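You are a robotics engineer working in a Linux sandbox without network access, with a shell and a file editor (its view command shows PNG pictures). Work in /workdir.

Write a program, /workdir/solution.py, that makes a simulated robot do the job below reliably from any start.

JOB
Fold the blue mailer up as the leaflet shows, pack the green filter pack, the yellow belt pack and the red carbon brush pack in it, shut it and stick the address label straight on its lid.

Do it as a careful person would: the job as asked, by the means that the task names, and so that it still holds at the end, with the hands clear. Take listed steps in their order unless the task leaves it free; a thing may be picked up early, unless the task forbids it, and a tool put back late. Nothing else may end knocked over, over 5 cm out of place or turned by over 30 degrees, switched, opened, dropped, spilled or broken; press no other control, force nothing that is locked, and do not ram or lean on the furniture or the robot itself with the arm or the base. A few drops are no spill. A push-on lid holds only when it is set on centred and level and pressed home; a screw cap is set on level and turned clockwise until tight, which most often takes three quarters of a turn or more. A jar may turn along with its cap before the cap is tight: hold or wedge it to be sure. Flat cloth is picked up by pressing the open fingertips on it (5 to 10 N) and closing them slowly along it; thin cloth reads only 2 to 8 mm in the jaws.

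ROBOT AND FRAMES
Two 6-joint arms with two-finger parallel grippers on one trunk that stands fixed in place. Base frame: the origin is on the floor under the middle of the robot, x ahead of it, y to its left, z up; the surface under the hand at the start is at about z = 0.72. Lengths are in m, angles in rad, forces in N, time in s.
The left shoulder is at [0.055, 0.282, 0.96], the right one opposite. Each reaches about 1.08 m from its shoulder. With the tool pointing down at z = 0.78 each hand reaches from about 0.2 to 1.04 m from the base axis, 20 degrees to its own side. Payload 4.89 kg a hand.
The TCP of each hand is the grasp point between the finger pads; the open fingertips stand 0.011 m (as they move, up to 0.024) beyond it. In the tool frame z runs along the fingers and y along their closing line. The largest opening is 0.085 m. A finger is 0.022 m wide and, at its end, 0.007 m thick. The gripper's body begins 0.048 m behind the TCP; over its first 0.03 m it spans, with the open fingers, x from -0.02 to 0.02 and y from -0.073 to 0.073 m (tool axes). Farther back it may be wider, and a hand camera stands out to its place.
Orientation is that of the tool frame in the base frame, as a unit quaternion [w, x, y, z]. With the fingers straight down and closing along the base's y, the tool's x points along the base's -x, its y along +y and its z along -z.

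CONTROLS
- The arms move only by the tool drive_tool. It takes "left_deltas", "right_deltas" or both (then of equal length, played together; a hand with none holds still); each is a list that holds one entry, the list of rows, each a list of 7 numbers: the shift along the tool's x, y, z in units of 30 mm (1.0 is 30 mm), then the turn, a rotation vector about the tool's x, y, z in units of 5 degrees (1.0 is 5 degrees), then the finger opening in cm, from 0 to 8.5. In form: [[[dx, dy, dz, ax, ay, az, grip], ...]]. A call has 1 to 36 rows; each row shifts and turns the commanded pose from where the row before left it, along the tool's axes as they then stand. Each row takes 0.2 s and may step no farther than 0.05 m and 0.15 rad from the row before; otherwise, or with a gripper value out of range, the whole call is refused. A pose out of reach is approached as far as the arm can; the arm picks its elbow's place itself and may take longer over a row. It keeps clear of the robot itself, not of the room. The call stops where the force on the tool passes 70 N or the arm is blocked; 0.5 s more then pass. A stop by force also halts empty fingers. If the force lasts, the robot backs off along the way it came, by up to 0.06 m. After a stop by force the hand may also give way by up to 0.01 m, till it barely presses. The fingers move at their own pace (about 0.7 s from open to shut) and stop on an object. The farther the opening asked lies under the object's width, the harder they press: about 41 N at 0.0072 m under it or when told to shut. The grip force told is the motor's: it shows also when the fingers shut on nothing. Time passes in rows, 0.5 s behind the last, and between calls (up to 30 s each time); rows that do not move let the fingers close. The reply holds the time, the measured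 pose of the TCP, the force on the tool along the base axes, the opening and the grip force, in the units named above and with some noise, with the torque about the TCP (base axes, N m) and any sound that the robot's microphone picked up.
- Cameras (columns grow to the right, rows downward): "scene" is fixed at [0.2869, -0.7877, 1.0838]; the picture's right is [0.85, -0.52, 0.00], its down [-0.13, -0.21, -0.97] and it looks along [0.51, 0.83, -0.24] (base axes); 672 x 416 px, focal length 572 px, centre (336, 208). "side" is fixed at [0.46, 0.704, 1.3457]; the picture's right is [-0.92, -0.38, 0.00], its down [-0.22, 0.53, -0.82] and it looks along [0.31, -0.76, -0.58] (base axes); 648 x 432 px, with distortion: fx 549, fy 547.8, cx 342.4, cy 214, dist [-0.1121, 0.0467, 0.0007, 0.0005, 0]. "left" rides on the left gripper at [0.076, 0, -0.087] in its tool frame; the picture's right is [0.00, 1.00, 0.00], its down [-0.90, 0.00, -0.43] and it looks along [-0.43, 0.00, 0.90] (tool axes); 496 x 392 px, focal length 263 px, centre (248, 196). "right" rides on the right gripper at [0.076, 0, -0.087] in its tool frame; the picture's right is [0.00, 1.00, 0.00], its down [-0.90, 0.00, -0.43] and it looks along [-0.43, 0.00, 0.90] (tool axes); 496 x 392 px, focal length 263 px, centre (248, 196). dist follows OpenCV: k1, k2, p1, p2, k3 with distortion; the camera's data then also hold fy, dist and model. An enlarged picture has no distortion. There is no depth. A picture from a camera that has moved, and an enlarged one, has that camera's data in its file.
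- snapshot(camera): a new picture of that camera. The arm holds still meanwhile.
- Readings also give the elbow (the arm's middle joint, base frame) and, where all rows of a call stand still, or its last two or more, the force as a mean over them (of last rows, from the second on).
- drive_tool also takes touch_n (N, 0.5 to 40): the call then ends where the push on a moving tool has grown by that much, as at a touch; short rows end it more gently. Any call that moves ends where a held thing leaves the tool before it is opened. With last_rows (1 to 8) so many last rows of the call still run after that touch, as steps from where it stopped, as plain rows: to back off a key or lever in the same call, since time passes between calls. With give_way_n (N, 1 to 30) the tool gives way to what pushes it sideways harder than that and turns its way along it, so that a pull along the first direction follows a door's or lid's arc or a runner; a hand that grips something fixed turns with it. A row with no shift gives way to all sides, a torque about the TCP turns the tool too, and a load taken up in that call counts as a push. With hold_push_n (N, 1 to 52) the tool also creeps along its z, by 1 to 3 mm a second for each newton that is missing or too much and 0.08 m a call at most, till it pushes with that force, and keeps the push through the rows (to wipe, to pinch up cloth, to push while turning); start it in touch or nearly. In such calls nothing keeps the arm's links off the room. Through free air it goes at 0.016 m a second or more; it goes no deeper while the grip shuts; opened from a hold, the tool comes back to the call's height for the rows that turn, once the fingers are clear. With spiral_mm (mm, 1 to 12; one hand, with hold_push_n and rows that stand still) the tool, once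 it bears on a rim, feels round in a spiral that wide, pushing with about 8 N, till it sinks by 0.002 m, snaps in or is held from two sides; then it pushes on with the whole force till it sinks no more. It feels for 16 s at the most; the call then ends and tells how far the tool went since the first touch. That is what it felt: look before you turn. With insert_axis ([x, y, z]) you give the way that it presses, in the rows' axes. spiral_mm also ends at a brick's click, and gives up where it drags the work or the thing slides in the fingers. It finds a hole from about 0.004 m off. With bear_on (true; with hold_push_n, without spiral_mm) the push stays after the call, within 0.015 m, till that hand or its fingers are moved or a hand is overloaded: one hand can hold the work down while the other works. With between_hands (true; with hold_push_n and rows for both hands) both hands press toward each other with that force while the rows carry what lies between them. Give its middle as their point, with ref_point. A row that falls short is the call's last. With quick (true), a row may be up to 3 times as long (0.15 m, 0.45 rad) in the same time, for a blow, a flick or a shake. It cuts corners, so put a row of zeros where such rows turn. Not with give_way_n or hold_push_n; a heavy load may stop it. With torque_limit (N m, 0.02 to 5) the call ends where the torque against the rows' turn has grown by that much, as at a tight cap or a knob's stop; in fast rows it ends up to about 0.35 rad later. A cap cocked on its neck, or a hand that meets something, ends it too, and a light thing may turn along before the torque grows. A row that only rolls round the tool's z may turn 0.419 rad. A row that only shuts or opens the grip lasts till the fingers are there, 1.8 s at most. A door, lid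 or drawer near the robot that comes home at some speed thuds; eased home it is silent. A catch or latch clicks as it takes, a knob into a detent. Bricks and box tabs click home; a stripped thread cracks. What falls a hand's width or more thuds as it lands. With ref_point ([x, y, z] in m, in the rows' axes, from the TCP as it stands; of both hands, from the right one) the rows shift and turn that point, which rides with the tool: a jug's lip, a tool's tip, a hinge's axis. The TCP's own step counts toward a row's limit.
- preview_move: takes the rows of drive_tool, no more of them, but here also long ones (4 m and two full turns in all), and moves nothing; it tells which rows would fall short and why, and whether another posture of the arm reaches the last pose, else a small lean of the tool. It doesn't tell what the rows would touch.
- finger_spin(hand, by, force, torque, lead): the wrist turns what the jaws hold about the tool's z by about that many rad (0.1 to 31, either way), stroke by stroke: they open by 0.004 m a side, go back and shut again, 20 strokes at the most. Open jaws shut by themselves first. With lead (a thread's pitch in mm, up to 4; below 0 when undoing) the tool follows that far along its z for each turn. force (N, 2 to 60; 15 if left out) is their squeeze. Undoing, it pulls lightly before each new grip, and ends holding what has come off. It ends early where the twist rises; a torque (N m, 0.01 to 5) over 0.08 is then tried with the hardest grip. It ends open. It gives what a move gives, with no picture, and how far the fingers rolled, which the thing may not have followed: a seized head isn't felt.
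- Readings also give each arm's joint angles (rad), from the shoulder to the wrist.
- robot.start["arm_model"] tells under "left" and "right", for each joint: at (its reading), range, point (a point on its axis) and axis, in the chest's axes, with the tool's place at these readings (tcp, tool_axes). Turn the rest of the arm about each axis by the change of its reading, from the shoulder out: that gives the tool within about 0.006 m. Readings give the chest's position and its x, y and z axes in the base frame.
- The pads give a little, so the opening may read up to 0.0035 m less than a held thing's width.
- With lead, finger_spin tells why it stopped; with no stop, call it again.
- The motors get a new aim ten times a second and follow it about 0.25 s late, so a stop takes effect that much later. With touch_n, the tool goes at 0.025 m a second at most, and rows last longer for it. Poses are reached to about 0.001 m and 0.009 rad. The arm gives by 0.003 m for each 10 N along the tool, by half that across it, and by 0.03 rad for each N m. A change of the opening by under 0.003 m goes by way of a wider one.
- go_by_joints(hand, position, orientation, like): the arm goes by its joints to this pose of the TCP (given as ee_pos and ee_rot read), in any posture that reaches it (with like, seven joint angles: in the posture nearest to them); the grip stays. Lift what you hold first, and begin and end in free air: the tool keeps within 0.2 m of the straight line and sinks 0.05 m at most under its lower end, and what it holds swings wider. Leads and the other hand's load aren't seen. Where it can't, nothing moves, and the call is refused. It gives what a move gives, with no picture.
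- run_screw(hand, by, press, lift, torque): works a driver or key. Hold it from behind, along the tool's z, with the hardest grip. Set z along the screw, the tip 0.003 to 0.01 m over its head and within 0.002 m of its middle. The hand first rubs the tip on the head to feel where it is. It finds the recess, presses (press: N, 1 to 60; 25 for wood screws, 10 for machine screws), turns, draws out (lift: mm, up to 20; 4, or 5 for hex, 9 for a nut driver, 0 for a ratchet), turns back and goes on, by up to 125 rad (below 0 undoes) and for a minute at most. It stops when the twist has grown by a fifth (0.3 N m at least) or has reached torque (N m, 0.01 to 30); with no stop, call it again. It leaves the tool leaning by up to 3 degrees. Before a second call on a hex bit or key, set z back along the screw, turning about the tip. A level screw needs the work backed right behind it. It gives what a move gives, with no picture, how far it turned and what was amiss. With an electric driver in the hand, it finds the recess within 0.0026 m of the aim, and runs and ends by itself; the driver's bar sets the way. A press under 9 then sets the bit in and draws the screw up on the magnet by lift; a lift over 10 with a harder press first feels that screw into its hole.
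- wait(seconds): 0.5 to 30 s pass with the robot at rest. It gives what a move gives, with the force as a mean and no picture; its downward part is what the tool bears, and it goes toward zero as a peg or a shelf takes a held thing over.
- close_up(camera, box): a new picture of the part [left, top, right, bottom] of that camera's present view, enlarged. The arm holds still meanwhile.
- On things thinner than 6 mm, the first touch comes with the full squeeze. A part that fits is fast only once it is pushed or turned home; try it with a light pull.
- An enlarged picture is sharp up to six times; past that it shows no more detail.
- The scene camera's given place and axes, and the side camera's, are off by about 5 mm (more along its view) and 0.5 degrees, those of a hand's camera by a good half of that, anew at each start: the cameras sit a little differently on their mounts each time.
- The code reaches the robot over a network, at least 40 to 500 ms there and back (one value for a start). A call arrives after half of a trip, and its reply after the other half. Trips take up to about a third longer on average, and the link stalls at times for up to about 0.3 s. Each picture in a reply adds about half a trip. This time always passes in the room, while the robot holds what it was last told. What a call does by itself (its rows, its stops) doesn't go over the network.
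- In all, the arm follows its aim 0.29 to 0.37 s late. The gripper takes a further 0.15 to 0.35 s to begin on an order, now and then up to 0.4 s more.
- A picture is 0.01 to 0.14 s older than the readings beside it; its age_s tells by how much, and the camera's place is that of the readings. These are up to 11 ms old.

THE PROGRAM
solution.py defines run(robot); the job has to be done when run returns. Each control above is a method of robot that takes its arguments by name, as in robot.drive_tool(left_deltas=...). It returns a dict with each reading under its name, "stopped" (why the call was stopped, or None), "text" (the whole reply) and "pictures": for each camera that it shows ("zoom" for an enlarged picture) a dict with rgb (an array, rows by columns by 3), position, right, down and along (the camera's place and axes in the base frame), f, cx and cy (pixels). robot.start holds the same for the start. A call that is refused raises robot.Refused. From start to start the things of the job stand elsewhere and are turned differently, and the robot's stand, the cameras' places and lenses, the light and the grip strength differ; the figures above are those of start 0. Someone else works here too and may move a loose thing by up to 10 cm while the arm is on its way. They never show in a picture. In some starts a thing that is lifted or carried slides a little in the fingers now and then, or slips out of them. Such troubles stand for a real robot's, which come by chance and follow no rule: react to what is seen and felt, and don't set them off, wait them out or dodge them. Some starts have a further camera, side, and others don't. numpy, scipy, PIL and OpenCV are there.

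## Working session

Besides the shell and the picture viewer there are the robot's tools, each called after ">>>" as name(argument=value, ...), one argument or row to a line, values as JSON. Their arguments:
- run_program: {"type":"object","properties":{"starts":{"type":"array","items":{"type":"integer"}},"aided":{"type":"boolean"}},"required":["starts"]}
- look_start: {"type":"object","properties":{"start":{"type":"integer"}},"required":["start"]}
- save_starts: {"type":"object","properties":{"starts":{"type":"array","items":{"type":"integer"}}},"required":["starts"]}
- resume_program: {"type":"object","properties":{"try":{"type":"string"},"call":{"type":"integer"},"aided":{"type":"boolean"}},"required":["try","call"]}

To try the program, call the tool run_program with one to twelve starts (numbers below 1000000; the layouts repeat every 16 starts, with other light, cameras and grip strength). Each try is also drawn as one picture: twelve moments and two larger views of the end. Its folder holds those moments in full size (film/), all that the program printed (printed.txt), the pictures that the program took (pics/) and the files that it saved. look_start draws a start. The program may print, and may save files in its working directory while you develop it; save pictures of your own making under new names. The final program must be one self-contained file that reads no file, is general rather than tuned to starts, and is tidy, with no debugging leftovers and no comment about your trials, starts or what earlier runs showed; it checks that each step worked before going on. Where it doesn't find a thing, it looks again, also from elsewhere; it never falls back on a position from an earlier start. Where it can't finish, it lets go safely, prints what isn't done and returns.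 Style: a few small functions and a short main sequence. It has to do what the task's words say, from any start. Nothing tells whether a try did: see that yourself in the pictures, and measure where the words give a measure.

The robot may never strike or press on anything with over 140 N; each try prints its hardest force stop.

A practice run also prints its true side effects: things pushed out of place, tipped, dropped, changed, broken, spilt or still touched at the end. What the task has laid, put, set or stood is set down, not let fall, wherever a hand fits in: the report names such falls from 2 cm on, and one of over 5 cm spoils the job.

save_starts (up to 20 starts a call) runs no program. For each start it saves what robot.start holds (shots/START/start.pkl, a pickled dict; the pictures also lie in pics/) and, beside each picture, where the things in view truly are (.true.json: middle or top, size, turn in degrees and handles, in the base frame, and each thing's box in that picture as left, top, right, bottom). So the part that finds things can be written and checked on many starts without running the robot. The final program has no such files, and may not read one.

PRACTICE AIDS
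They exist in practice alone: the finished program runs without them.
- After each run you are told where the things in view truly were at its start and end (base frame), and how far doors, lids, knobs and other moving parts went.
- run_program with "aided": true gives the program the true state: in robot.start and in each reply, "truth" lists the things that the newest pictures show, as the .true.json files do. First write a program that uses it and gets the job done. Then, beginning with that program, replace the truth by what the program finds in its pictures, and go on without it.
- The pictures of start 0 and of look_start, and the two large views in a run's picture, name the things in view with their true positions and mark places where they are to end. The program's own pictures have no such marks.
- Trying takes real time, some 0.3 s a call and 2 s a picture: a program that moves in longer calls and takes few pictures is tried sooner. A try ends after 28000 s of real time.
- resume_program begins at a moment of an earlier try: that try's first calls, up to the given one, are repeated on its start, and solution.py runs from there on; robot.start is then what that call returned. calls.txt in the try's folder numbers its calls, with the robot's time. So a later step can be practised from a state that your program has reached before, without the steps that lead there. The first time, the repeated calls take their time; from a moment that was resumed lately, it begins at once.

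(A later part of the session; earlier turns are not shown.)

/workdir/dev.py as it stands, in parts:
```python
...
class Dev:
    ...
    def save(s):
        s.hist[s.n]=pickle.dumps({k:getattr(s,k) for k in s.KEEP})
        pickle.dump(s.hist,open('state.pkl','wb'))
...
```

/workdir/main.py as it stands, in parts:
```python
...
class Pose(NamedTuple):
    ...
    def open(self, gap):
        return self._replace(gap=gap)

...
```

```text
truly, parts that move: blue mailer left inner wall turns from 90 (shut) to 0 (open) degrees: 0 at the start, -0.1 to 108.6 on the way, 93.6 at the end; blue mailer left wall top turns from 90 (shut) to 0 (open) degrees: 0 at the start, 0 to 86.4 on the way, 85.7 at the end; blue mailer left outer wall turns from 90 (shut) to 0 (open) degrees: -0 at the start, -0 to 90.4 on the way, 89.6 at the end; blue mailer left back ear turns from 90 (shut) to 0 (open) degrees: 0 at the start, -33.1 to 160.7 on the way, 89.5 at the end; blue mailer right front ear turns from 90 (shut) to 0 (open) degrees: -0 at the start, -44.4 to 165.2 on the way, 89.5 at the end; blue mailer front wall turns from 90 (shut) to 0 (open) degrees: -0 at the start, -0 to 151.3 on the way, 89.1 at the end; blue mailer left lid wing turns from 90 (shut) to 0 (open) degrees: 0 at the start, 0 to 160.9 on the way, 89.9 at the end; blue mailer left front ear turns from 90 (shut) to 0 (open) degrees: -0 at the start, -44.4 to 161.9 on the way, 89.5 at the end
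The mailer is folded, packed, shut and labelled.

start 256: the program ran to its end; ended at 942 s after 389 calls; force stops 0; side effects: none; picture: runs/112_start256/film.png
truly, at the start (base frame, m): blue mailer middle [0.676, -0.041, 0.721], turned -92.0 degrees; green filter pack middle [0.752, 0.267, 0.729], turned -176.0 degrees; blue mailer inside top [0.68, -0.041, 0.723], turned -92.0 degrees; yellow belt pack middle [0.934, 0.267, 0.728], turned 32.0 degrees; red carbon brush pack middle [0.905, 0.148, 0.729], turned -23.0 degrees; address label middle [0.806, -0.305, 0.795], turned -128.0 degrees; blue mailer right front ear middle [0.587, -0.155, 0.721], turned to -0.0 degrees (shut 90.0, open 0.0); blue mailer right wall top middle [0.669, -0.205, 0.721], turned to 0.0 degrees (shut 90.0, open 0.0); blue mailer right inner wall middle [0.667, -0.239, 0.721], turned to 0.0 degrees (shut 90.0, open 0.0); blue mailer right outer wall middle [0.67, -0.17, 0.721], turned to -0.0 degrees (shut 90.0, open 0.0); blue mailer front wall middle [0.591, -0.037, 0.721], turned to 0.0 degrees (shut 90.0, open 0.0); blue mailer left inner wall middle [0.684, 0.158, 0.721], turned to 0.0 degrees (shut 90.0, open 0.0); blue mailer left front ear middle [0.597, 0.081, 0.721], turned to -0.0 degrees (shut 90.0, open 0.0); blue mailer left wall top middle [0.683, 0.124, 0.721], turned to 0.0 degrees (shut 90.0, open 0.0); blue mailer right back ear middle [0.754, -0.163, 0.721], turned to 0.0 degrees (shut 90.0, open 0.0); blue mailer left outer wall middle [0.682, 0.089, 0.721], turned to -0.0 degrees (shut 90.0, open 0.0)
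truly, at the end (base frame, m): blue mailer middle [0.653, -0.021, 0.721], turned -95.0 degrees; green filter pack middle [0.652, -0.075, 0.732], turned 174.0 degrees; blue mailer inside top [0.657, -0.021, 0.723], turned -95.0 degrees; yellow belt pack middle [0.658, -0.014, 0.731], turned -6.0 degrees; red carbon brush pack middle [0.663, 0.036, 0.732], turned -4.0 degrees; address label middle [0.654, -0.04, 0.784], turned -94.0 degrees; blue mailer right wall top middle [0.645, -0.116, 0.785], turned to 88.0 degrees (shut 90.0, open 0.0); blue mailer lid middle [0.654, -0.021, 0.782], turned to 91.5 degrees (shut 90.0, open 0.0); blue mailer right lid wing middle [0.647, -0.107, 0.759], turned to 91.5 degrees (shut 90.0, open 0.0); blue mailer right inner wall middle [0.645, -0.112, 0.754], turned to 91.3 degrees (shut 90.0, open 0.0); blue mailer right front ear middle [0.614, -0.113, 0.752], turned to 89.5 degrees (shut 90.0, open 0.0); blue mailer right outer wall middle [0.644, -0.119, 0.753], turned to 89.6 degrees (shut 90.0, open 0.0); blue mailer right back ear middle [0.674, -0.119, 0.751], turned to 89.5 degrees (shut 90.0, open 0.0); blue mailer front wall middle [0.6, -0.016, 0.753], turned to 89.1 degrees (shut 90.0, open 0.0); blue mailer tuck flap middle [0.603, -0.016, 0.752], turned to 88.0 degrees (shut 90.0, open 0.0); blue mailer back wall middle [0.706, -0.026, 0.753], turned to 91.0 degrees (shut 90.0, open 0.0)
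truly, parts that move: blue mailer right front ear turns from 90 (shut) to 0 (open) degrees: -0 at the start, -43 to 169.7 on the way, 89.5 at the end; blue mailer right wall top turns from 90 (shut) to 0 (open) degrees: 0 at the start, -0.4 to 89.5 on the way, 88 at the end; blue mailer right inner wall turns from 90 (shut) to 0 (open) degrees: 0 at the start, 0 to 110 on the way, 91.3 at the end; blue mailer right outer wall turns from 90 (shut) to 0 (open) degrees: -0 at the start, -0 to 90.5 on the way, 89.6 at the end; blue mailer front wall turns from 90 (shut) to 0 (open) degrees: 0 at the start, 0 to 150.8 on the way, 89.1 at the end; blue mailer left inner wall turns from 90 (shut) to 0 (open) degrees: 0 at the start, 0 to 108.9 on the way, 86.2 at the end; blue mailer left front ear turns from 90 (shut) to 0 (open) degrees: -0 at the start, -43 to 165 on the way, 89.5 at the end; blue mailer left wall top turns from 90 (shut) to 0 (open) degrees: 0 at the start, 0 to 98.9 on the way, 93.1 at the end
The mailer is folded, packed, shut and labelled.

start 257: the program ran to its end; ended at 964 s after 380 calls; force stops 0; side effects: none; picture: runs/112_start257/film.png
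truly, at the start (base frame, m): blue mailer middle [0.741, -0.013, 0.721], turned -69.0 degrees; green filter pack middle [0.719, 0.281, 0.729], turned 59.0 degrees; blue mailer inside top [0.745, -0.012, 0.723], turned -69.0 degrees; yellow belt pack middle [0.877, 0.22, 0.728], turned 165.0 degrees; red carbon brush pack middle [0.879, 0.302, 0.729], turned 55.0 degrees; address label middle [0.92, -0.245, 0.795], turned -100.0 degrees; blue mailer right front ear middle [0.705, -0.154, 0.721], turned to -0.0 degrees (shut 90.0, open 0.0); blue mailer front wall middle [0.662, -0.043, 0.721], turned to -0.0 degrees (shut 90.0, open 0.0); blue mailer left inner wall middle [0.671, 0.173, 0.721], turned to 0.0 degrees (shut 90.0, open 0.0); blue mailer left wall top middle [0.683, 0.141, 0.721], turned to 0.0 degrees (shut 90.0, open 0.0); blue mailer right outer wall middle [0.787, -0.135, 0.721], turned to -0.0 degrees (shut 90.0, open 0.0); blue mailer right wall top middle [0.8, -0.168, 0.721], turned to 0.0 degrees (shut 90.0, open 0.0); blue mailer right inner wall middle [0.812, -0.2, 0.721], turned to 0.0 degrees (shut 90.0, open 0.0); blue mailer left back ear middle [0.778, 0.127, 0.721], turned to 0.0 degrees (shut 90.0, open 0.0); blue mailer left outer wall middle [0.696, 0.108, 0.721], turned to -0.0 degrees (shut 90.0, open 0.0); blue mailer left lid wing middle [0.86, 0.149, 0.721], turned to 0.0 degrees (shut 90.0, open 0.0)
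truly, at the end (base frame, m): blue mailer middle [0.71, -0.037, 0.721], turned -84.0 degrees; green filter pack middle [0.722, -0.088, 0.732], turned 5.0 degrees; blue mailer inside top [0.714, -0.037, 0.723], turned -84.0 degrees; yellow belt pack middle [0.709, 0.018, 0.731], turned -176.0 degrees; red carbon brush pack middle [0.711, -0.033, 0.732], turned 5.0 degrees; address label middle [0.709, -0.058, 0.784], turned -84.0 degrees; blue mailer right wall top middle [0.719, -0.132, 0.785], turned to 88.0 degrees (shut 90.0, open 0.0); blue mailer lid middle [0.71, -0.037, 0.782], turned to 91.4 degrees (shut 90.0, open 0.0); blue mailer right lid wing middle [0.72, -0.124, 0.759], turned to 89.4 degrees (shut 90.0, open 0.0); blue mailer right inner wall middle [0.719, -0.128, 0.754], turned to 91.3 degrees (shut 90.0, open 0.0); blue mailer right front ear middle [0.689, -0.135, 0.752], turned to 89.5 degrees (shut 90.0, open 0.0); blue mailer right outer wall middle [0.72, -0.135, 0.753], turned to 89.6 degrees (shut 90.0, open 0.0); blue mailer right back ear middle [0.748, -0.129, 0.751], turned to 89.5 degrees (shut 90.0, open 0.0); blue mailer front wall middle [0.656, -0.042, 0.753], turned to 89.1 degrees (shut 90.0, open 0.0); blue mailer tuck flap middle [0.659, -0.042, 0.752], turned to 88.2 degrees (shut 90.0, open 0.0); blue mailer back wall middle [0.763, -0.032, 0.753], turned to 91.2 degrees (shut 90.0, open 0.0)
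truly, parts that move: blue mailer right front ear turns from 90 (shut) to 0 (open) degrees: -0 at the start, -51.6 to 166.7 on the way, 89.5 at the end; blue mailer front wall turns from 90 (shut) to 0 (open) degrees: -0 at the start, -0 to 153.1 on the way, 89.1 at the end; blue mailer left inner wall turns from 90 (shut) to 0 (open) degrees: 0 at the start, 0 to 109.2 on the way, 87 at the end; blue mailer left wall top turns from 90 (shut) to 0 (open) degrees: 0 at the start, 0 to 96.7 on the way, 92.4 at the end; blue mailer right outer wall turns from 90 (shut) to 0 (open) degrees: -0 at the start, -0.1 to 90.5 on the way, 89.6 at the end; blue mailer right wall top turns from 90 (shut) to 0 (open) degrees: 0 at the start, -0.4 to 89.6 on the way, 88 at the end; blue mailer right inner wall turns from 90 (shut) to 0 (open) degrees: 0 at the start, 0 to 107 on the way, 91.3 at the end; blue mailer left back ear turns from 90 (shut) to 0 (open) degrees: 0 at the start, -32.5 to 157 on the way, 89.5 at the end
The mailer is folded, packed, shut and labelled.

start 258: the program ran to its end; ended at 929 s after 390 calls; force stops 0; side effects: none; picture: runs/112_start258/film.png
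truly, at the start (base frame, m): blue mailer middle [0.745, 0.058, 0.721], turned -127.0 degrees; green filter pack middle [0.79, 0.37, 0.729], turned 119.0 degrees; blue mailer inside top [0.748, 0.055, 0.723], turned -127.0 degrees; yellow belt pack middle [0.92, 0.256, 0.728], turned 121.0 degrees; red carbon brush pack middle [1.009, 0.125, 0.729], turned -59.0 degrees; address label middle [0.83, -0.299, 0.795], turned -95.0 degrees; blue mailer right inner wall middle [0.625, -0.101, 0.721], turned to 0.0 degrees (shut 90.0, open 0.0); blue mailer right wall top middle [0.646, -0.074, 0.721], turned to 0.0 degrees (shut 90.0, open 0.0); blue mailer right outer wall middle [0.667, -0.046, 0.721], turned to -0.0 degrees (shut 90.0, open 0.0); blue mailer right front ear middle [0.607, 0.013, 0.721], turned to -0.0 degrees (shut 90.0, open 0.0); blue mailer right back ear middle [0.74, -0.087, 0.721], turned to 0.0 degrees (shut 90.0, open 0.0); blue mailer right lid wing middle [0.813, -0.132, 0.721], turned to 0.0 degrees (shut 90.0, open 0.0); blue mailer left front ear middle [0.75, 0.202, 0.721], turned to -0.0 degrees (shut 90.0, open 0.0); blue mailer front wall middle [0.677, 0.109, 0.721], turned to 0.0 degrees (shut 90.0, open 0.0); blue mailer back wall middle [0.813, 0.006, 0.721], turned to -0.0 degrees (shut 90.0, open 0.0); blue mailer left inner wall middle [0.865, 0.216, 0.721], turned to 0.0 degrees (shut 90.0, open 0.0)
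truly, at the end (base frame, m): blue mailer middle [0.705, 0.06, 0.721], turned -93.0 degrees; green filter pack middle [0.697, 0.007, 0.732], turned 174.0 degrees; blue mailer inside top [0.709, 0.06, 0.723], turned -93.0 degrees; yellow belt pack middle [0.712, 0.117, 0.731], turned 177.0 degrees; red carbon brush pack middle [0.709, 0.065, 0.732], turned -4.0 degrees; address label middle [0.706, 0.046, 0.784], turned -93.0 degrees; blue mailer right wall top middle [0.7, -0.035, 0.785], turned to 90.2 degrees (shut 90.0, open 0.0); blue mailer lid middle [0.706, 0.06, 0.782], turned to 91.7 degrees (shut 90.0, open 0.0); blue mailer right lid wing middle [0.702, -0.027, 0.759], turned to 89.1 degrees (shut 90.0, open 0.0); blue mailer right inner wall middle [0.7, -0.031, 0.754], turned to 89.1 degrees (shut 90.0, open 0.0); blue mailer right front ear middle [0.669, -0.033, 0.752], turned to 89.5 degrees (shut 90.0, open 0.0); blue mailer right outer wall middle [0.699, -0.038, 0.753], turned to 89.6 degrees (shut 90.0, open 0.0); blue mailer front wall middle [0.651, 0.063, 0.753], turned to 89.1 degrees (shut 90.0, open 0.0); blue mailer tuck flap middle [0.654, 0.063, 0.752], turned to 87.8 degrees (shut 90.0, open 0.0); blue mailer right back ear middle [0.729, -0.037, 0.751], turned to 89.5 degrees (shut 90.0, open 0.0); blue mailer back wall middle [0.758, 0.057, 0.753], turned to 90.8 degrees (shut 90.0, open 0.0)
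truly, parts that move: blue mailer right inner wall turns from 90 (shut) to 0 (open) degrees: 0 at the start, 0 to 111.3 on the way, 89.1 at the end; blue mailer right wall top turns from 90 (shut) to 0 (open) degrees: 0 at the start, -0.4 to 91.7 on the way, 90.2 at the end; blue mailer right outer wall turns from 90 (shut) to 0 (open) degrees: -0 at the start, -0 to 90.5 on the way, 89.6 at the end; blue mailer right front ear turns from 90 (shut) to 0 (open) degrees: -0 at the start, -41.9 to 164.9 on the way, 89.5 at the end; blue mailer right back ear turns from 90 (shut) to 0 (open) degrees: 0 at the start, -32.8 to 163 on the way, 89.5 at the end; blue mailer right lid wing turns from 90 (shut) to 0 (open) degrees: 0 at the start, 0 to 161 on the way, 89.1 at the end; blue mailer left front ear turns from 90 (shut) to 0 (open) degrees: -0 at the start, -41.9 to 167.6 on the way, 89.5 at the end; blue mailer front wall turns from 90 (shut) to 0 (open) degrees: 0 at the start, 0 to 150.6 on the way, 89.1 at the end
The mailer is folded, packed, shut and labelled.

start 259: the program ran to its end; ended at 932 s after 382 calls; force stops 0; side effects: none; picture: runs/112_start259/film.png
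truly, at the start (base frame, m): blue mailer middle [0.711, 0.025, 0.721], turned -114.0 degrees; green filter pack middle [0.737, 0.313, 0.729], turned 150.0 degrees; blue mailer inside top [0.715, 0.023, 0.723], turned -114.0 degrees; yellow belt pack middle [1.025, 0.352, 0.728], turned 100.0 degrees; red carbon brush pack middle [0.957, 0.2, 0.729], turned -137.0 degrees; address label middle [0.909, -0.281, 0.795], turned -94.0 degrees; blue mailer right inner wall middle [0.631, -0.157, 0.721], turned to 0.0 degrees (shut 90.0, open 0.0); blue mailer right wall top middle [0.645, -0.126, 0.721], turned to 0.0 degrees (shut 90.0, open 0.0); blue mailer right back ear middle [0.74, -0.117, 0.721], turned to 0.0 degrees (shut 90.0, open 0.0); blue mailer left inner wall middle [0.791, 0.207, 0.721], turned to 0.0 degrees (shut 90.0, open 0.0); blue mailer right outer wall middle [0.659, -0.094, 0.721], turned to -0.0 degrees (shut 90.0, open 0.0); blue mailer left front ear middle [0.682, 0.167, 0.721], turned to -0.0 degrees (shut 90.0, open 0.0); blue mailer left wall top middle [0.777, 0.176, 0.721], turned to 0.0 degrees (shut 90.0, open 0.0); blue mailer right lid wing middle [0.821, -0.144, 0.721], turned to 0.0 degrees (shut 90.0, open 0.0); blue mailer left outer wall middle [0.763, 0.144, 0.721], turned to -0.0 degrees (shut 90.0, open 0.0); blue mailer right front ear middle [0.587, -0.05, 0.721], turned to -0.0 degrees (shut 90.0, open 0.0)
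truly, at the end (base frame, m): blue mailer middle [0.656, 0.034, 0.721], turned -95.0 degrees; green filter pack middle [0.654, -0.017, 0.732], turned 175.0 degrees; blue mailer inside top [0.66, 0.033, 0.723], turned -95.0 degrees; yellow belt pack middle [0.66, 0.039, 0.731], turned 175.0 degrees; red carbon brush pack middle [0.663, 0.091, 0.732], turned 176.0 degrees; address label middle [0.656, 0.013, 0.784], turned -95.0 degrees; blue mailer right wall top middle [0.648, -0.061, 0.785], turned to 86.9 degrees (shut 90.0, open 0.0); blue mailer lid middle [0.657, 0.034, 0.782], turned to 91.4 degrees (shut 90.0, open 0.0); blue mailer right lid wing middle [0.65, -0.053, 0.759], turned to 89.7 degrees (shut 90.0, open 0.0); blue mailer right inner wall middle [0.648, -0.057, 0.754], turned to 92.4 degrees (shut 90.0, open 0.0); blue mailer right front ear middle [0.617, -0.058, 0.752], turned to 89.5 degrees (shut 90.0, open 0.0); blue mailer right outer wall middle [0.647, -0.064, 0.753], turned to 89.6 degrees (shut 90.0, open 0.0); blue mailer right back ear middle [0.677, -0.064, 0.751], turned to 89.5 degrees (shut 90.0, open 0.0); blue mailer front wall middle [0.602, 0.039, 0.753], turned to 89.1 degrees (shut 90.0, open 0.0); blue mailer tuck flap middle [0.605, 0.038, 0.752], turned to 88.2 degrees (shut 90.0, open 0.0); blue mailer back wall middle [0.709, 0.029, 0.753], turned to 91.1 degrees (shut 90.0, open 0.0)
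truly, parts that move: blue mailer right inner wall turns from 90 (shut) to 0 (open) degrees: 0 at the start, 0 to 108.1 on the way, 92.4 at the end; blue mailer right wall top turns from 90 (shut) to 0 (open) degrees: 0 at the start, -0.4 to 92.8 on the way, 86.9 at the end; blue mailer right back ear turns from 90 (shut) to 0 (open) degrees: 0 at the start, -34.7 to 159.9 on the way, 89.5 at the end; blue mailer left inner wall turns from 90 (shut) to 0 (open) degrees: 0 at the start, 0 to 108.4 on the way, 91.2 at the end; blue mailer right outer wall turns from 90 (shut) to 0 (open) degrees: -0 at the start, -0 to 90.4 on the way, 89.6 at the end; blue mailer left front ear turns from 90 (shut) to 0 (open) degrees: -0 at the start, -39.8 to 165.5 on the way, 89.5 at the end; blue mailer left wall top turns from 90 (shut) to 0 (open) degrees: 0 at the start, 0 to 89.2 on the way, 88.2 at the end; blue mailer right lid wing turns from 90 (shut) to 0 (open) degrees: 0 at the start, 0 to 164.9 on the way, 89.7 at the end
The mailer is folded, packed, shut and labelled.

start 260: the program ran to its end; ended at 923 s after 382 calls; force stops 0; side effects: none; picture: runs/112_start260/film.png
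truly, at the start (base frame, m): blue mailer middle [0.684, -0.075, 0.721], turned -84.0 degrees; green filter pack middle [0.689, 0.254, 0.729], turned 144.0 degrees; blue mailer inside top [0.688, -0.075, 0.723], turned -84.0 degrees; yellow belt pack middle [0.839, 0.262, 0.728], turned -49.0 degrees; red carbon brush pack middle [0.92, 0.137, 0.729], turned 74.0 degrees; address label middle [0.921, -0.377, 0.795], turned -94.0 degrees; blue mailer right inner wall middle [0.704, -0.273, 0.721], turned to 0.0 degrees (shut 90.0, open 0.0); blue mailer right wall top middle [0.7, -0.239, 0.721], turned to 0.0 degrees (shut 90.0, open 0.0); blue mailer right front ear middle [0.612, -0.201, 0.721], turned to -0.0 degrees (shut 90.0, open 0.0); blue mailer right outer wall middle [0.697, -0.204, 0.721], turned to -0.0 degrees (shut 90.0, open 0.0); blue mailer right back ear middle [0.779, -0.184, 0.721], turned to 0.0 degrees (shut 90.0, open 0.0); blue mailer front wall middle [0.599, -0.084, 0.721], turned to 0.0 degrees (shut 90.0, open 0.0); blue mailer left inner wall middle [0.664, 0.123, 0.721], turned to 0.0 degrees (shut 90.0, open 0.0); blue mailer left wall top middle [0.667, 0.089, 0.721], turned to 0.0 degrees (shut 90.0, open 0.0); blue mailer right lid wing middle [0.862, -0.168, 0.721], turned to 0.0 degrees (shut 90.0, open 0.0); blue mailer back wall middle [0.768, -0.066, 0.721], turned to -0.0 degrees (shut 90.0, open 0.0)
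truly, at the end (base frame, m): blue mailer middle [0.652, -0.04, 0.721], turned -87.0 degrees; green filter pack middle [0.655, -0.089, 0.732], turned -177.0 degrees; blue mailer inside top [0.656, -0.04, 0.723], turned -87.0 degrees; yellow belt pack middle [0.649, 0.015, 0.731], turned 4.0 degrees; red carbon brush pack middle [0.654, -0.038, 0.732], turned 4.0 degrees; address label middle [0.655, -0.061, 0.784], turned -86.0 degrees; blue mailer right wall top middle [0.657, -0.135, 0.784], turned to 91.4 degrees (shut 90.0, open 0.0); blue mailer lid middle [0.652, -0.04, 0.782], turned to 91.5 degrees (shut 90.0, open 0.0); blue mailer right lid wing middle [0.658, -0.127, 0.759], turned to 89.1 degrees (shut 90.0, open 0.0); blue mailer right inner wall middle [0.657, -0.131, 0.753], turned to 88.0 degrees (shut 90.0, open 0.0); blue mailer right front ear middle [0.627, -0.137, 0.752], turned to 89.5 degrees (shut 90.0, open 0.0); blue mailer right outer wall middle [0.658, -0.138, 0.753], turned to 89.6 degrees (shut 90.0, open 0.0); blue mailer right back ear middle [0.687, -0.133, 0.751], turned to 89.5 degrees (shut 90.0, open 0.0); blue mailer front wall middle [0.598, -0.043, 0.753], turned to 89.1 degrees (shut 90.0, open 0.0); blue mailer tuck flap middle [0.601, -0.043, 0.752], turned to 88.1 degrees (shut 90.0, open 0.0); blue mailer back wall middle [0.705, -0.037, 0.753], turned to 91.1 degrees (shut 90.0, open 0.0)
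truly, parts that move: blue mailer right inner wall turns from 90 (shut) to 0 (open) degrees: 0 at the start, 0 to 109.6 on the way, 88 at the end; blue mailer right wall top turns from 90 (shut) to 0 (open) degrees: 0 at the start, -0.4 to 93 on the way, 91.4 at the end; blue mailer right front ear turns from 90 (shut) to 0 (open) degrees: -0 at the start, -51.4 to 163.8 on the way, 89.5 at the end; blue mailer right outer wall turns from 90 (shut) to 0 (open) degrees: -0 at the start, -0 to 90.4 on the way, 89.6 at the end; blue mailer right back ear turns from 90 (shut) to 0 (open) degrees: 0 at the start, -34.9 to 159 on the way, 89.5 at the end; blue mailer front wall turns from 90 (shut) to 0 (open) degrees: 0 at the start, 0 to 153.1 on the way, 89.1 at the end; blue mailer left inner wall turns from 90 (shut) to 0 (open) degrees: 0 at the start, 0 to 110.1 on the way, 86.9 at the end; blue mailer left wall top turns from 90 (shut) to 0 (open) degrees: 0 at the start, 0 to 93.9 on the way, 92.5 at the end
The mailer is folded, packed, shut and labelled.

start 261: the program ran to its end; ended at 880 s after 370 calls; force stops 0; side effects: none; picture: runs/112_start261/film.png
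truly, at the start (base frame, m): blue mailer middle [0.717, -0.102, 0.721], turned -90.0 degrees; green filter pack middle [0.909, 0.164, 0.729], turned 133.0 degrees; blue mailer inside top [0.721, -0.102, 0.723], turned -90.0 degrees; yellow belt pack middle [0.662, 0.253, 0.728], turned 48.0 degrees; red carbon brush pack middle [0.968, 0.061, 0.729], turned -178.0 degrees; address label middle [0.852, -0.356, 0.795], turned -53.0 degrees; blue mailer right inner wall middle [0.718, -0.301, 0.721], turned to 0.0 degrees (shut 90.0, open 0.0); blue mailer right wall top middle [0.718, -0.267, 0.721], turned to 0.0 degrees (shut 90.0, open 0.0); blue mailer right front ear middle [0.634, -0.221, 0.721], turned to -0.0 degrees (shut 90.0, open 0.0); blue mailer right outer wall middle [0.718, -0.232, 0.721], turned to -0.0 degrees (shut 90.0, open 0.0); blue mailer right back ear middle [0.801, -0.22, 0.721], turned to 0.0 degrees (shut 90.0, open 0.0); label feeder middle [0.891, -0.328, 0.757], turned -53.0 degrees; blue mailer front wall middle [0.632, -0.103, 0.721], turned to 0.0 degrees (shut 90.0, open 0.0); blue mailer right lid wing middle [0.886, -0.211, 0.721], turned to 0.0 degrees (shut 90.0, open 0.0); blue mailer back wall middle [0.802, -0.102, 0.721], turned to -0.0 degrees (shut 90.0, open 0.0); blue mailer left inner wall middle [0.716, 0.097, 0.721], turned to 0.0 degrees (shut 90.0, open 0.0)
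truly, at the end (base frame, m): blue mailer middle [0.657, -0.022, 0.721], turned -87.0 degrees; green filter pack middle [0.658, 0.029, 0.732], turned -177.0 degrees; blue mailer inside top [0.661, -0.022, 0.723], turned -87.0 degrees; yellow belt pack middle [0.662, -0.079, 0.731], turned 1.0 degrees; red carbon brush pack middle [0.66, -0.027, 0.732], turned -177.0 degrees; address label middle [0.66, -0.04, 0.784], turned -87.0 degrees; blue mailer right wall top middle [0.661, -0.117, 0.785], turned to 88.4 degrees (shut 90.0, open 0.0); blue mailer lid middle [0.657, -0.022, 0.782], turned to 91.4 degrees (shut 90.0, open 0.0); blue mailer right lid wing middle [0.662, -0.109, 0.759], turned to 89.5 degrees (shut 90.0, open 0.0); blue mailer right inner wall middle [0.661, -0.113, 0.754], turned to 90.9 degrees (shut 90.0, open 0.0); blue mailer right front ear middle [0.631, -0.119, 0.752], turned to 89.5 degrees (shut 90.0, open 0.0); blue mailer right outer wall middle [0.662, -0.121, 0.753], turned to 89.6 degrees (shut 90.0, open 0.0); blue mailer right back ear middle [0.691, -0.116, 0.751], turned to 89.5 degrees (shut 90.0, open 0.0); blue mailer front wall middle [0.603, -0.025, 0.753], turned to 89.1 degrees (shut 90.0, open 0.0); blue mailer tuck flap middle [0.606, -0.024, 0.752], turned to 88.2 degrees (shut 90.0, open 0.0); blue mailer back wall middle [0.71, -0.02, 0.753], turned to 91.2 degrees (shut 90.0, open 0.0)
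truly, parts that move: blue mailer right inner wall turns from 90 (shut) to 0 (open) degrees: 0 at the start, 0 to 107.8 on the way, 90.9 at the end; blue mailer right wall top turns from 90 (shut) to 0 (open) degrees: 0 at the start, -0.4 to 89.9 on the way, 88.4 at the end; blue mailer right front ear turns from 90 (shut) to 0 (open) degrees: -0 at the start, -47.1 to 167.7 on the way, 89.5 at the end; blue mailer right outer wall turns from 90 (shut) to 0 (open) degrees: -0 at the start, -0 to 90.5 on the way, 89.6 at the end; blue mailer right back ear turns from 90 (shut) to 0 (open) degrees: 0 at the start, -32.4 to 155.7 on the way, 89.5 at the end; blue mailer front wall turns from 90 (shut) to 0 (open) degrees: 0 at the start, 0 to 151.9 on the way, 89.1 at the end; blue mailer right lid wing turns from 90 (shut) to 0 (open) degrees: 0 at the start, 0 to 161.4 on the way, 89.5 at the end; blue mailer back wall turns from 90 (shut) to 0 (open) degrees: -0 at the start, -0 to 149.4 on the way, 91.2 at the end
The mailer is folded, packed, shut and labelled.

start 262: the program ran to its end; ended at 920 s after 388 calls; force stops 0; side effects: none; picture: runs/112_start262/film.png
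truly, at the start (base frame, m): blue mailer middle [0.751, 0.047, 0.721], turned -128.0 degrees; green filter pack middle [0.637, 0.298, 0.729], turned 144.0 degrees; blue mailer inside top [0.754, 0.045, 0.723], turned -128.0 degrees; yellow belt pack middle [0.864, 0.362, 0.728], turned -3.0 degrees; red carbon brush pack middle [0.935, 0.282, 0.729], turned 52.0 degrees; address label middle [0.854, -0.286, 0.795], turned -69.0 degrees; blue mailer right inner wall middle [0.628, -0.11, 0.721], turned to 0.0 degrees (shut 90.0, open 0.0); blue mailer left front ear middle [0.758, 0.192, 0.721], turned to -0.0 degrees (shut 90.0, open 0.0); blue mailer right wall top middle [0.649, -0.083, 0.721], turned to 0.0 degrees (shut 90.0, open 0.0); blue mailer right outer wall middle [0.671, -0.055, 0.721], turned to -0.0 degrees (shut 90.0, open 0.0); blue mailer right front ear middle [0.612, 0.005, 0.721], turned to -0.0 degrees (shut 90.0, open 0.0); blue mailer left inner wall middle [0.874, 0.204, 0.721], turned to 0.0 degrees (shut 90.0, open 0.0); blue mailer left wall top middle [0.853, 0.177, 0.721], turned to 0.0 degrees (shut 90.0, open 0.0); blue mailer left outer wall middle [0.831, 0.15, 0.721], turned to -0.0 degrees (shut 90.0, open 0.0); blue mailer front wall middle [0.684, 0.099, 0.721], turned to 0.0 degrees (shut 90.0, open 0.0); blue mailer right back ear middle [0.744, -0.098, 0.721], turned to 0.0 degrees (shut 90.0, open 0.0)
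truly, at the end (base frame, m): blue mailer middle [0.661, -0.011, 0.721], turned -94.0 degrees; green filter pack middle [0.661, -0.064, 0.732], turned 175.0 degrees; blue mailer inside top [0.665, -0.012, 0.723], turned -94.0 degrees; yellow belt pack middle [0.666, 0.04, 0.731], turned -4.0 degrees; red carbon brush pack middle [0.663, -0.006, 0.732], turned -4.0 degrees; address label middle [0.662, -0.03, 0.784], turned -93.0 degrees; blue mailer right wall top middle [0.655, -0.106, 0.785], turned to 89.0 degrees (shut 90.0, open 0.0); blue mailer lid middle [0.661, -0.011, 0.782], turned to 91.5 degrees (shut 90.0, open 0.0); blue mailer right lid wing middle [0.657, -0.098, 0.759], turned to 90.3 degrees (shut 90.0, open 0.0); blue mailer right inner wall middle [0.655, -0.103, 0.754], turned to 90.3 degrees (shut 90.0, open 0.0); blue mailer right front ear middle [0.624, -0.104, 0.752], turned to 89.5 degrees (shut 90.0, open 0.0); blue mailer right outer wall middle [0.655, -0.11, 0.753], turned to 89.6 degrees (shut 90.0, open 0.0); blue mailer right back ear middle [0.684, -0.108, 0.751], turned to 89.5 degrees (shut 90.0, open 0.0); blue mailer front wall middle [0.607, -0.008, 0.753], turned to 89.1 degrees (shut 90.0, open 0.0); blue mailer tuck flap middle [0.61, -0.008, 0.752], turned to 88.1 degrees (shut 90.0, open 0.0); blue mailer back wall middle [0.714, -0.015, 0.753], turned to 91.1 degrees (shut 90.0, open 0.0)
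truly, parts that move: blue mailer right inner wall turns from 90 (shut) to 0 (open) degrees: 0 at the start, 0 to 109.7 on the way, 90.3 at the end; blue mailer left front ear turns from 90 (shut) to 0 (open) degrees: -0 at the start, -45.7 to 165.7 on the way, 89.5 at the end; blue mailer right wall top turns from 90 (shut) to 0 (open) degrees: 0 at the start, -0.4 to 90.6 on the way, 89 at the end; blue mailer right outer wall turns from 90 (shut) to 0 (open) degrees: -0 at the start, -0.1 to 90.5 on the way, 89.6 at the end; blue mailer right front ear turns from 90 (shut) to 0 (open) degrees: -0 at the start, -45.7 to 164.4 on the way, 89.5 at the end; blue mailer left inner wall turns from 90 (shut) to 0 (open) degrees: 0 at the start, 0 to 109.3 on the way, 87.6 at the end; blue mailer left wall top turns from 90 (shut) to 0 (open) degrees: 0 at the start, 0 to 92.9 on the way, 91.7 at the end; blue mailer left outer wall turns from 90 (shut) to 0 (open) degrees: -0 at the start, -0 to 90.4 on the way, 89.6 at the end
The mailer is folded, packed, shut and labelled.
```

```bash
cd /workdir && cmp main.py solution.py && echo tidy && python3 - <<'EOF'
import glob
from PIL import Image, ImageDraw
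m=Image.new('RGB',(420*4,315*3))
for k,s in enumerate(range(253,263)):
    d=glob.glob(f'runs/11*_start{s}')[0]
    im=Image.open(d+'/film.png').convert('RGB').crop((707,600,1213,1000)).resize((420,315),Image.LANCZOS)
    ImageDraw.Draw(im).text((4,4),str(s),fill=(255,0,255))
    m.paste(im,((k%4)*420,(k//4)*315))
m.save('/tmp/ends112.png')
EOF
```

```text
tidy
```

View /tmp/ends112.png

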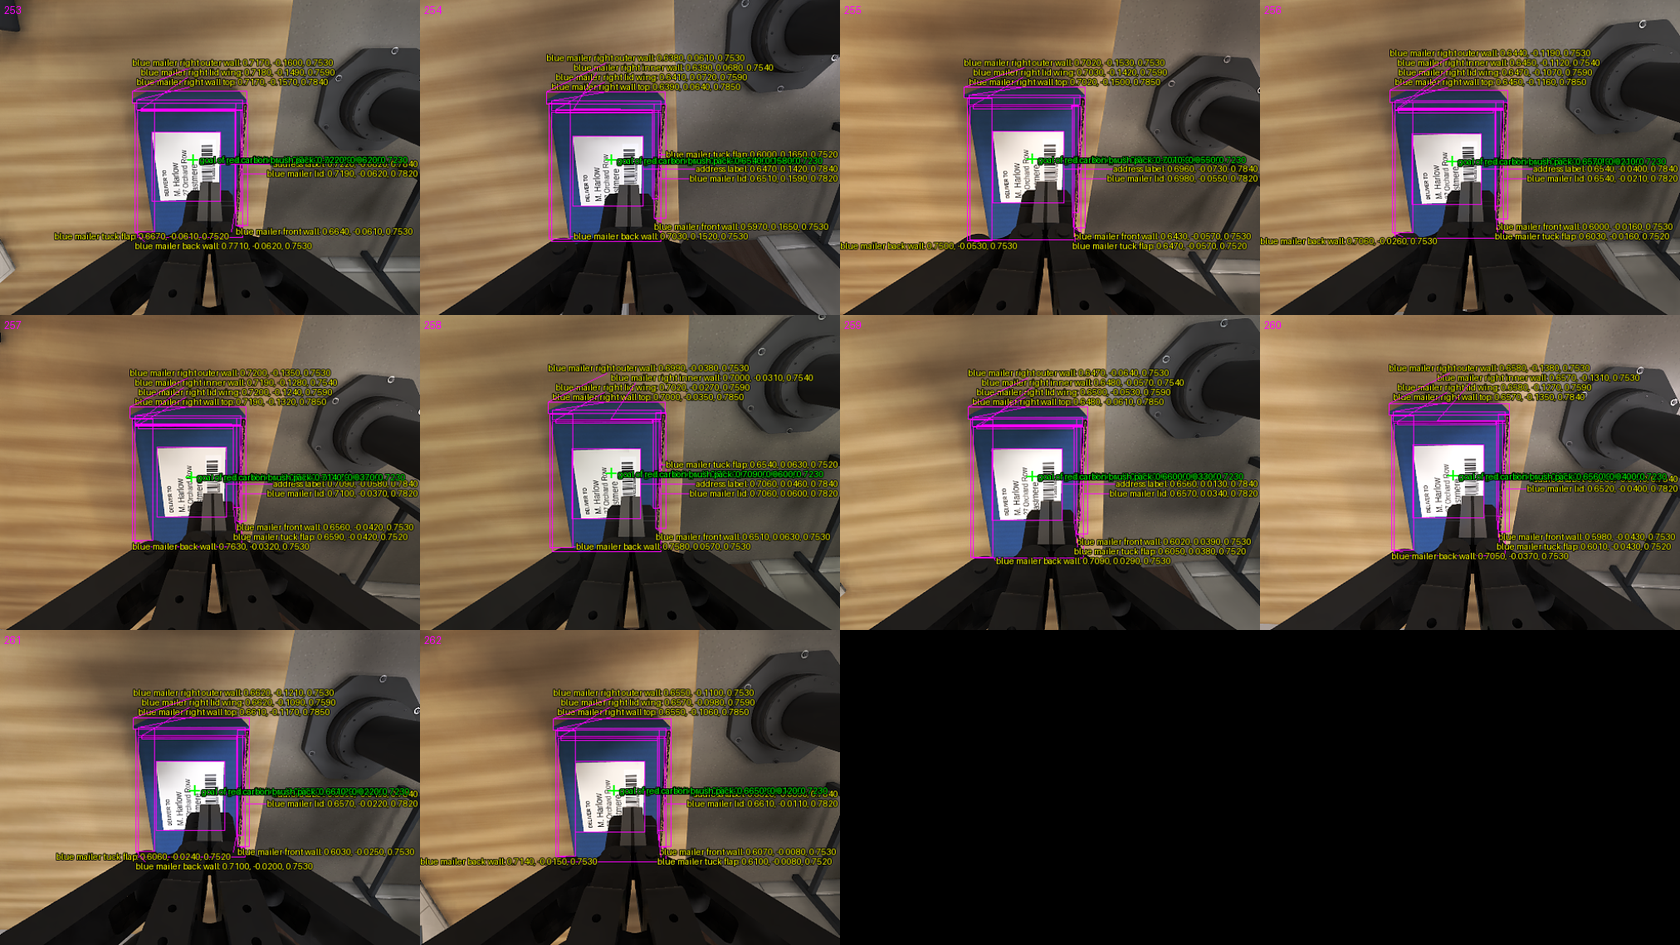

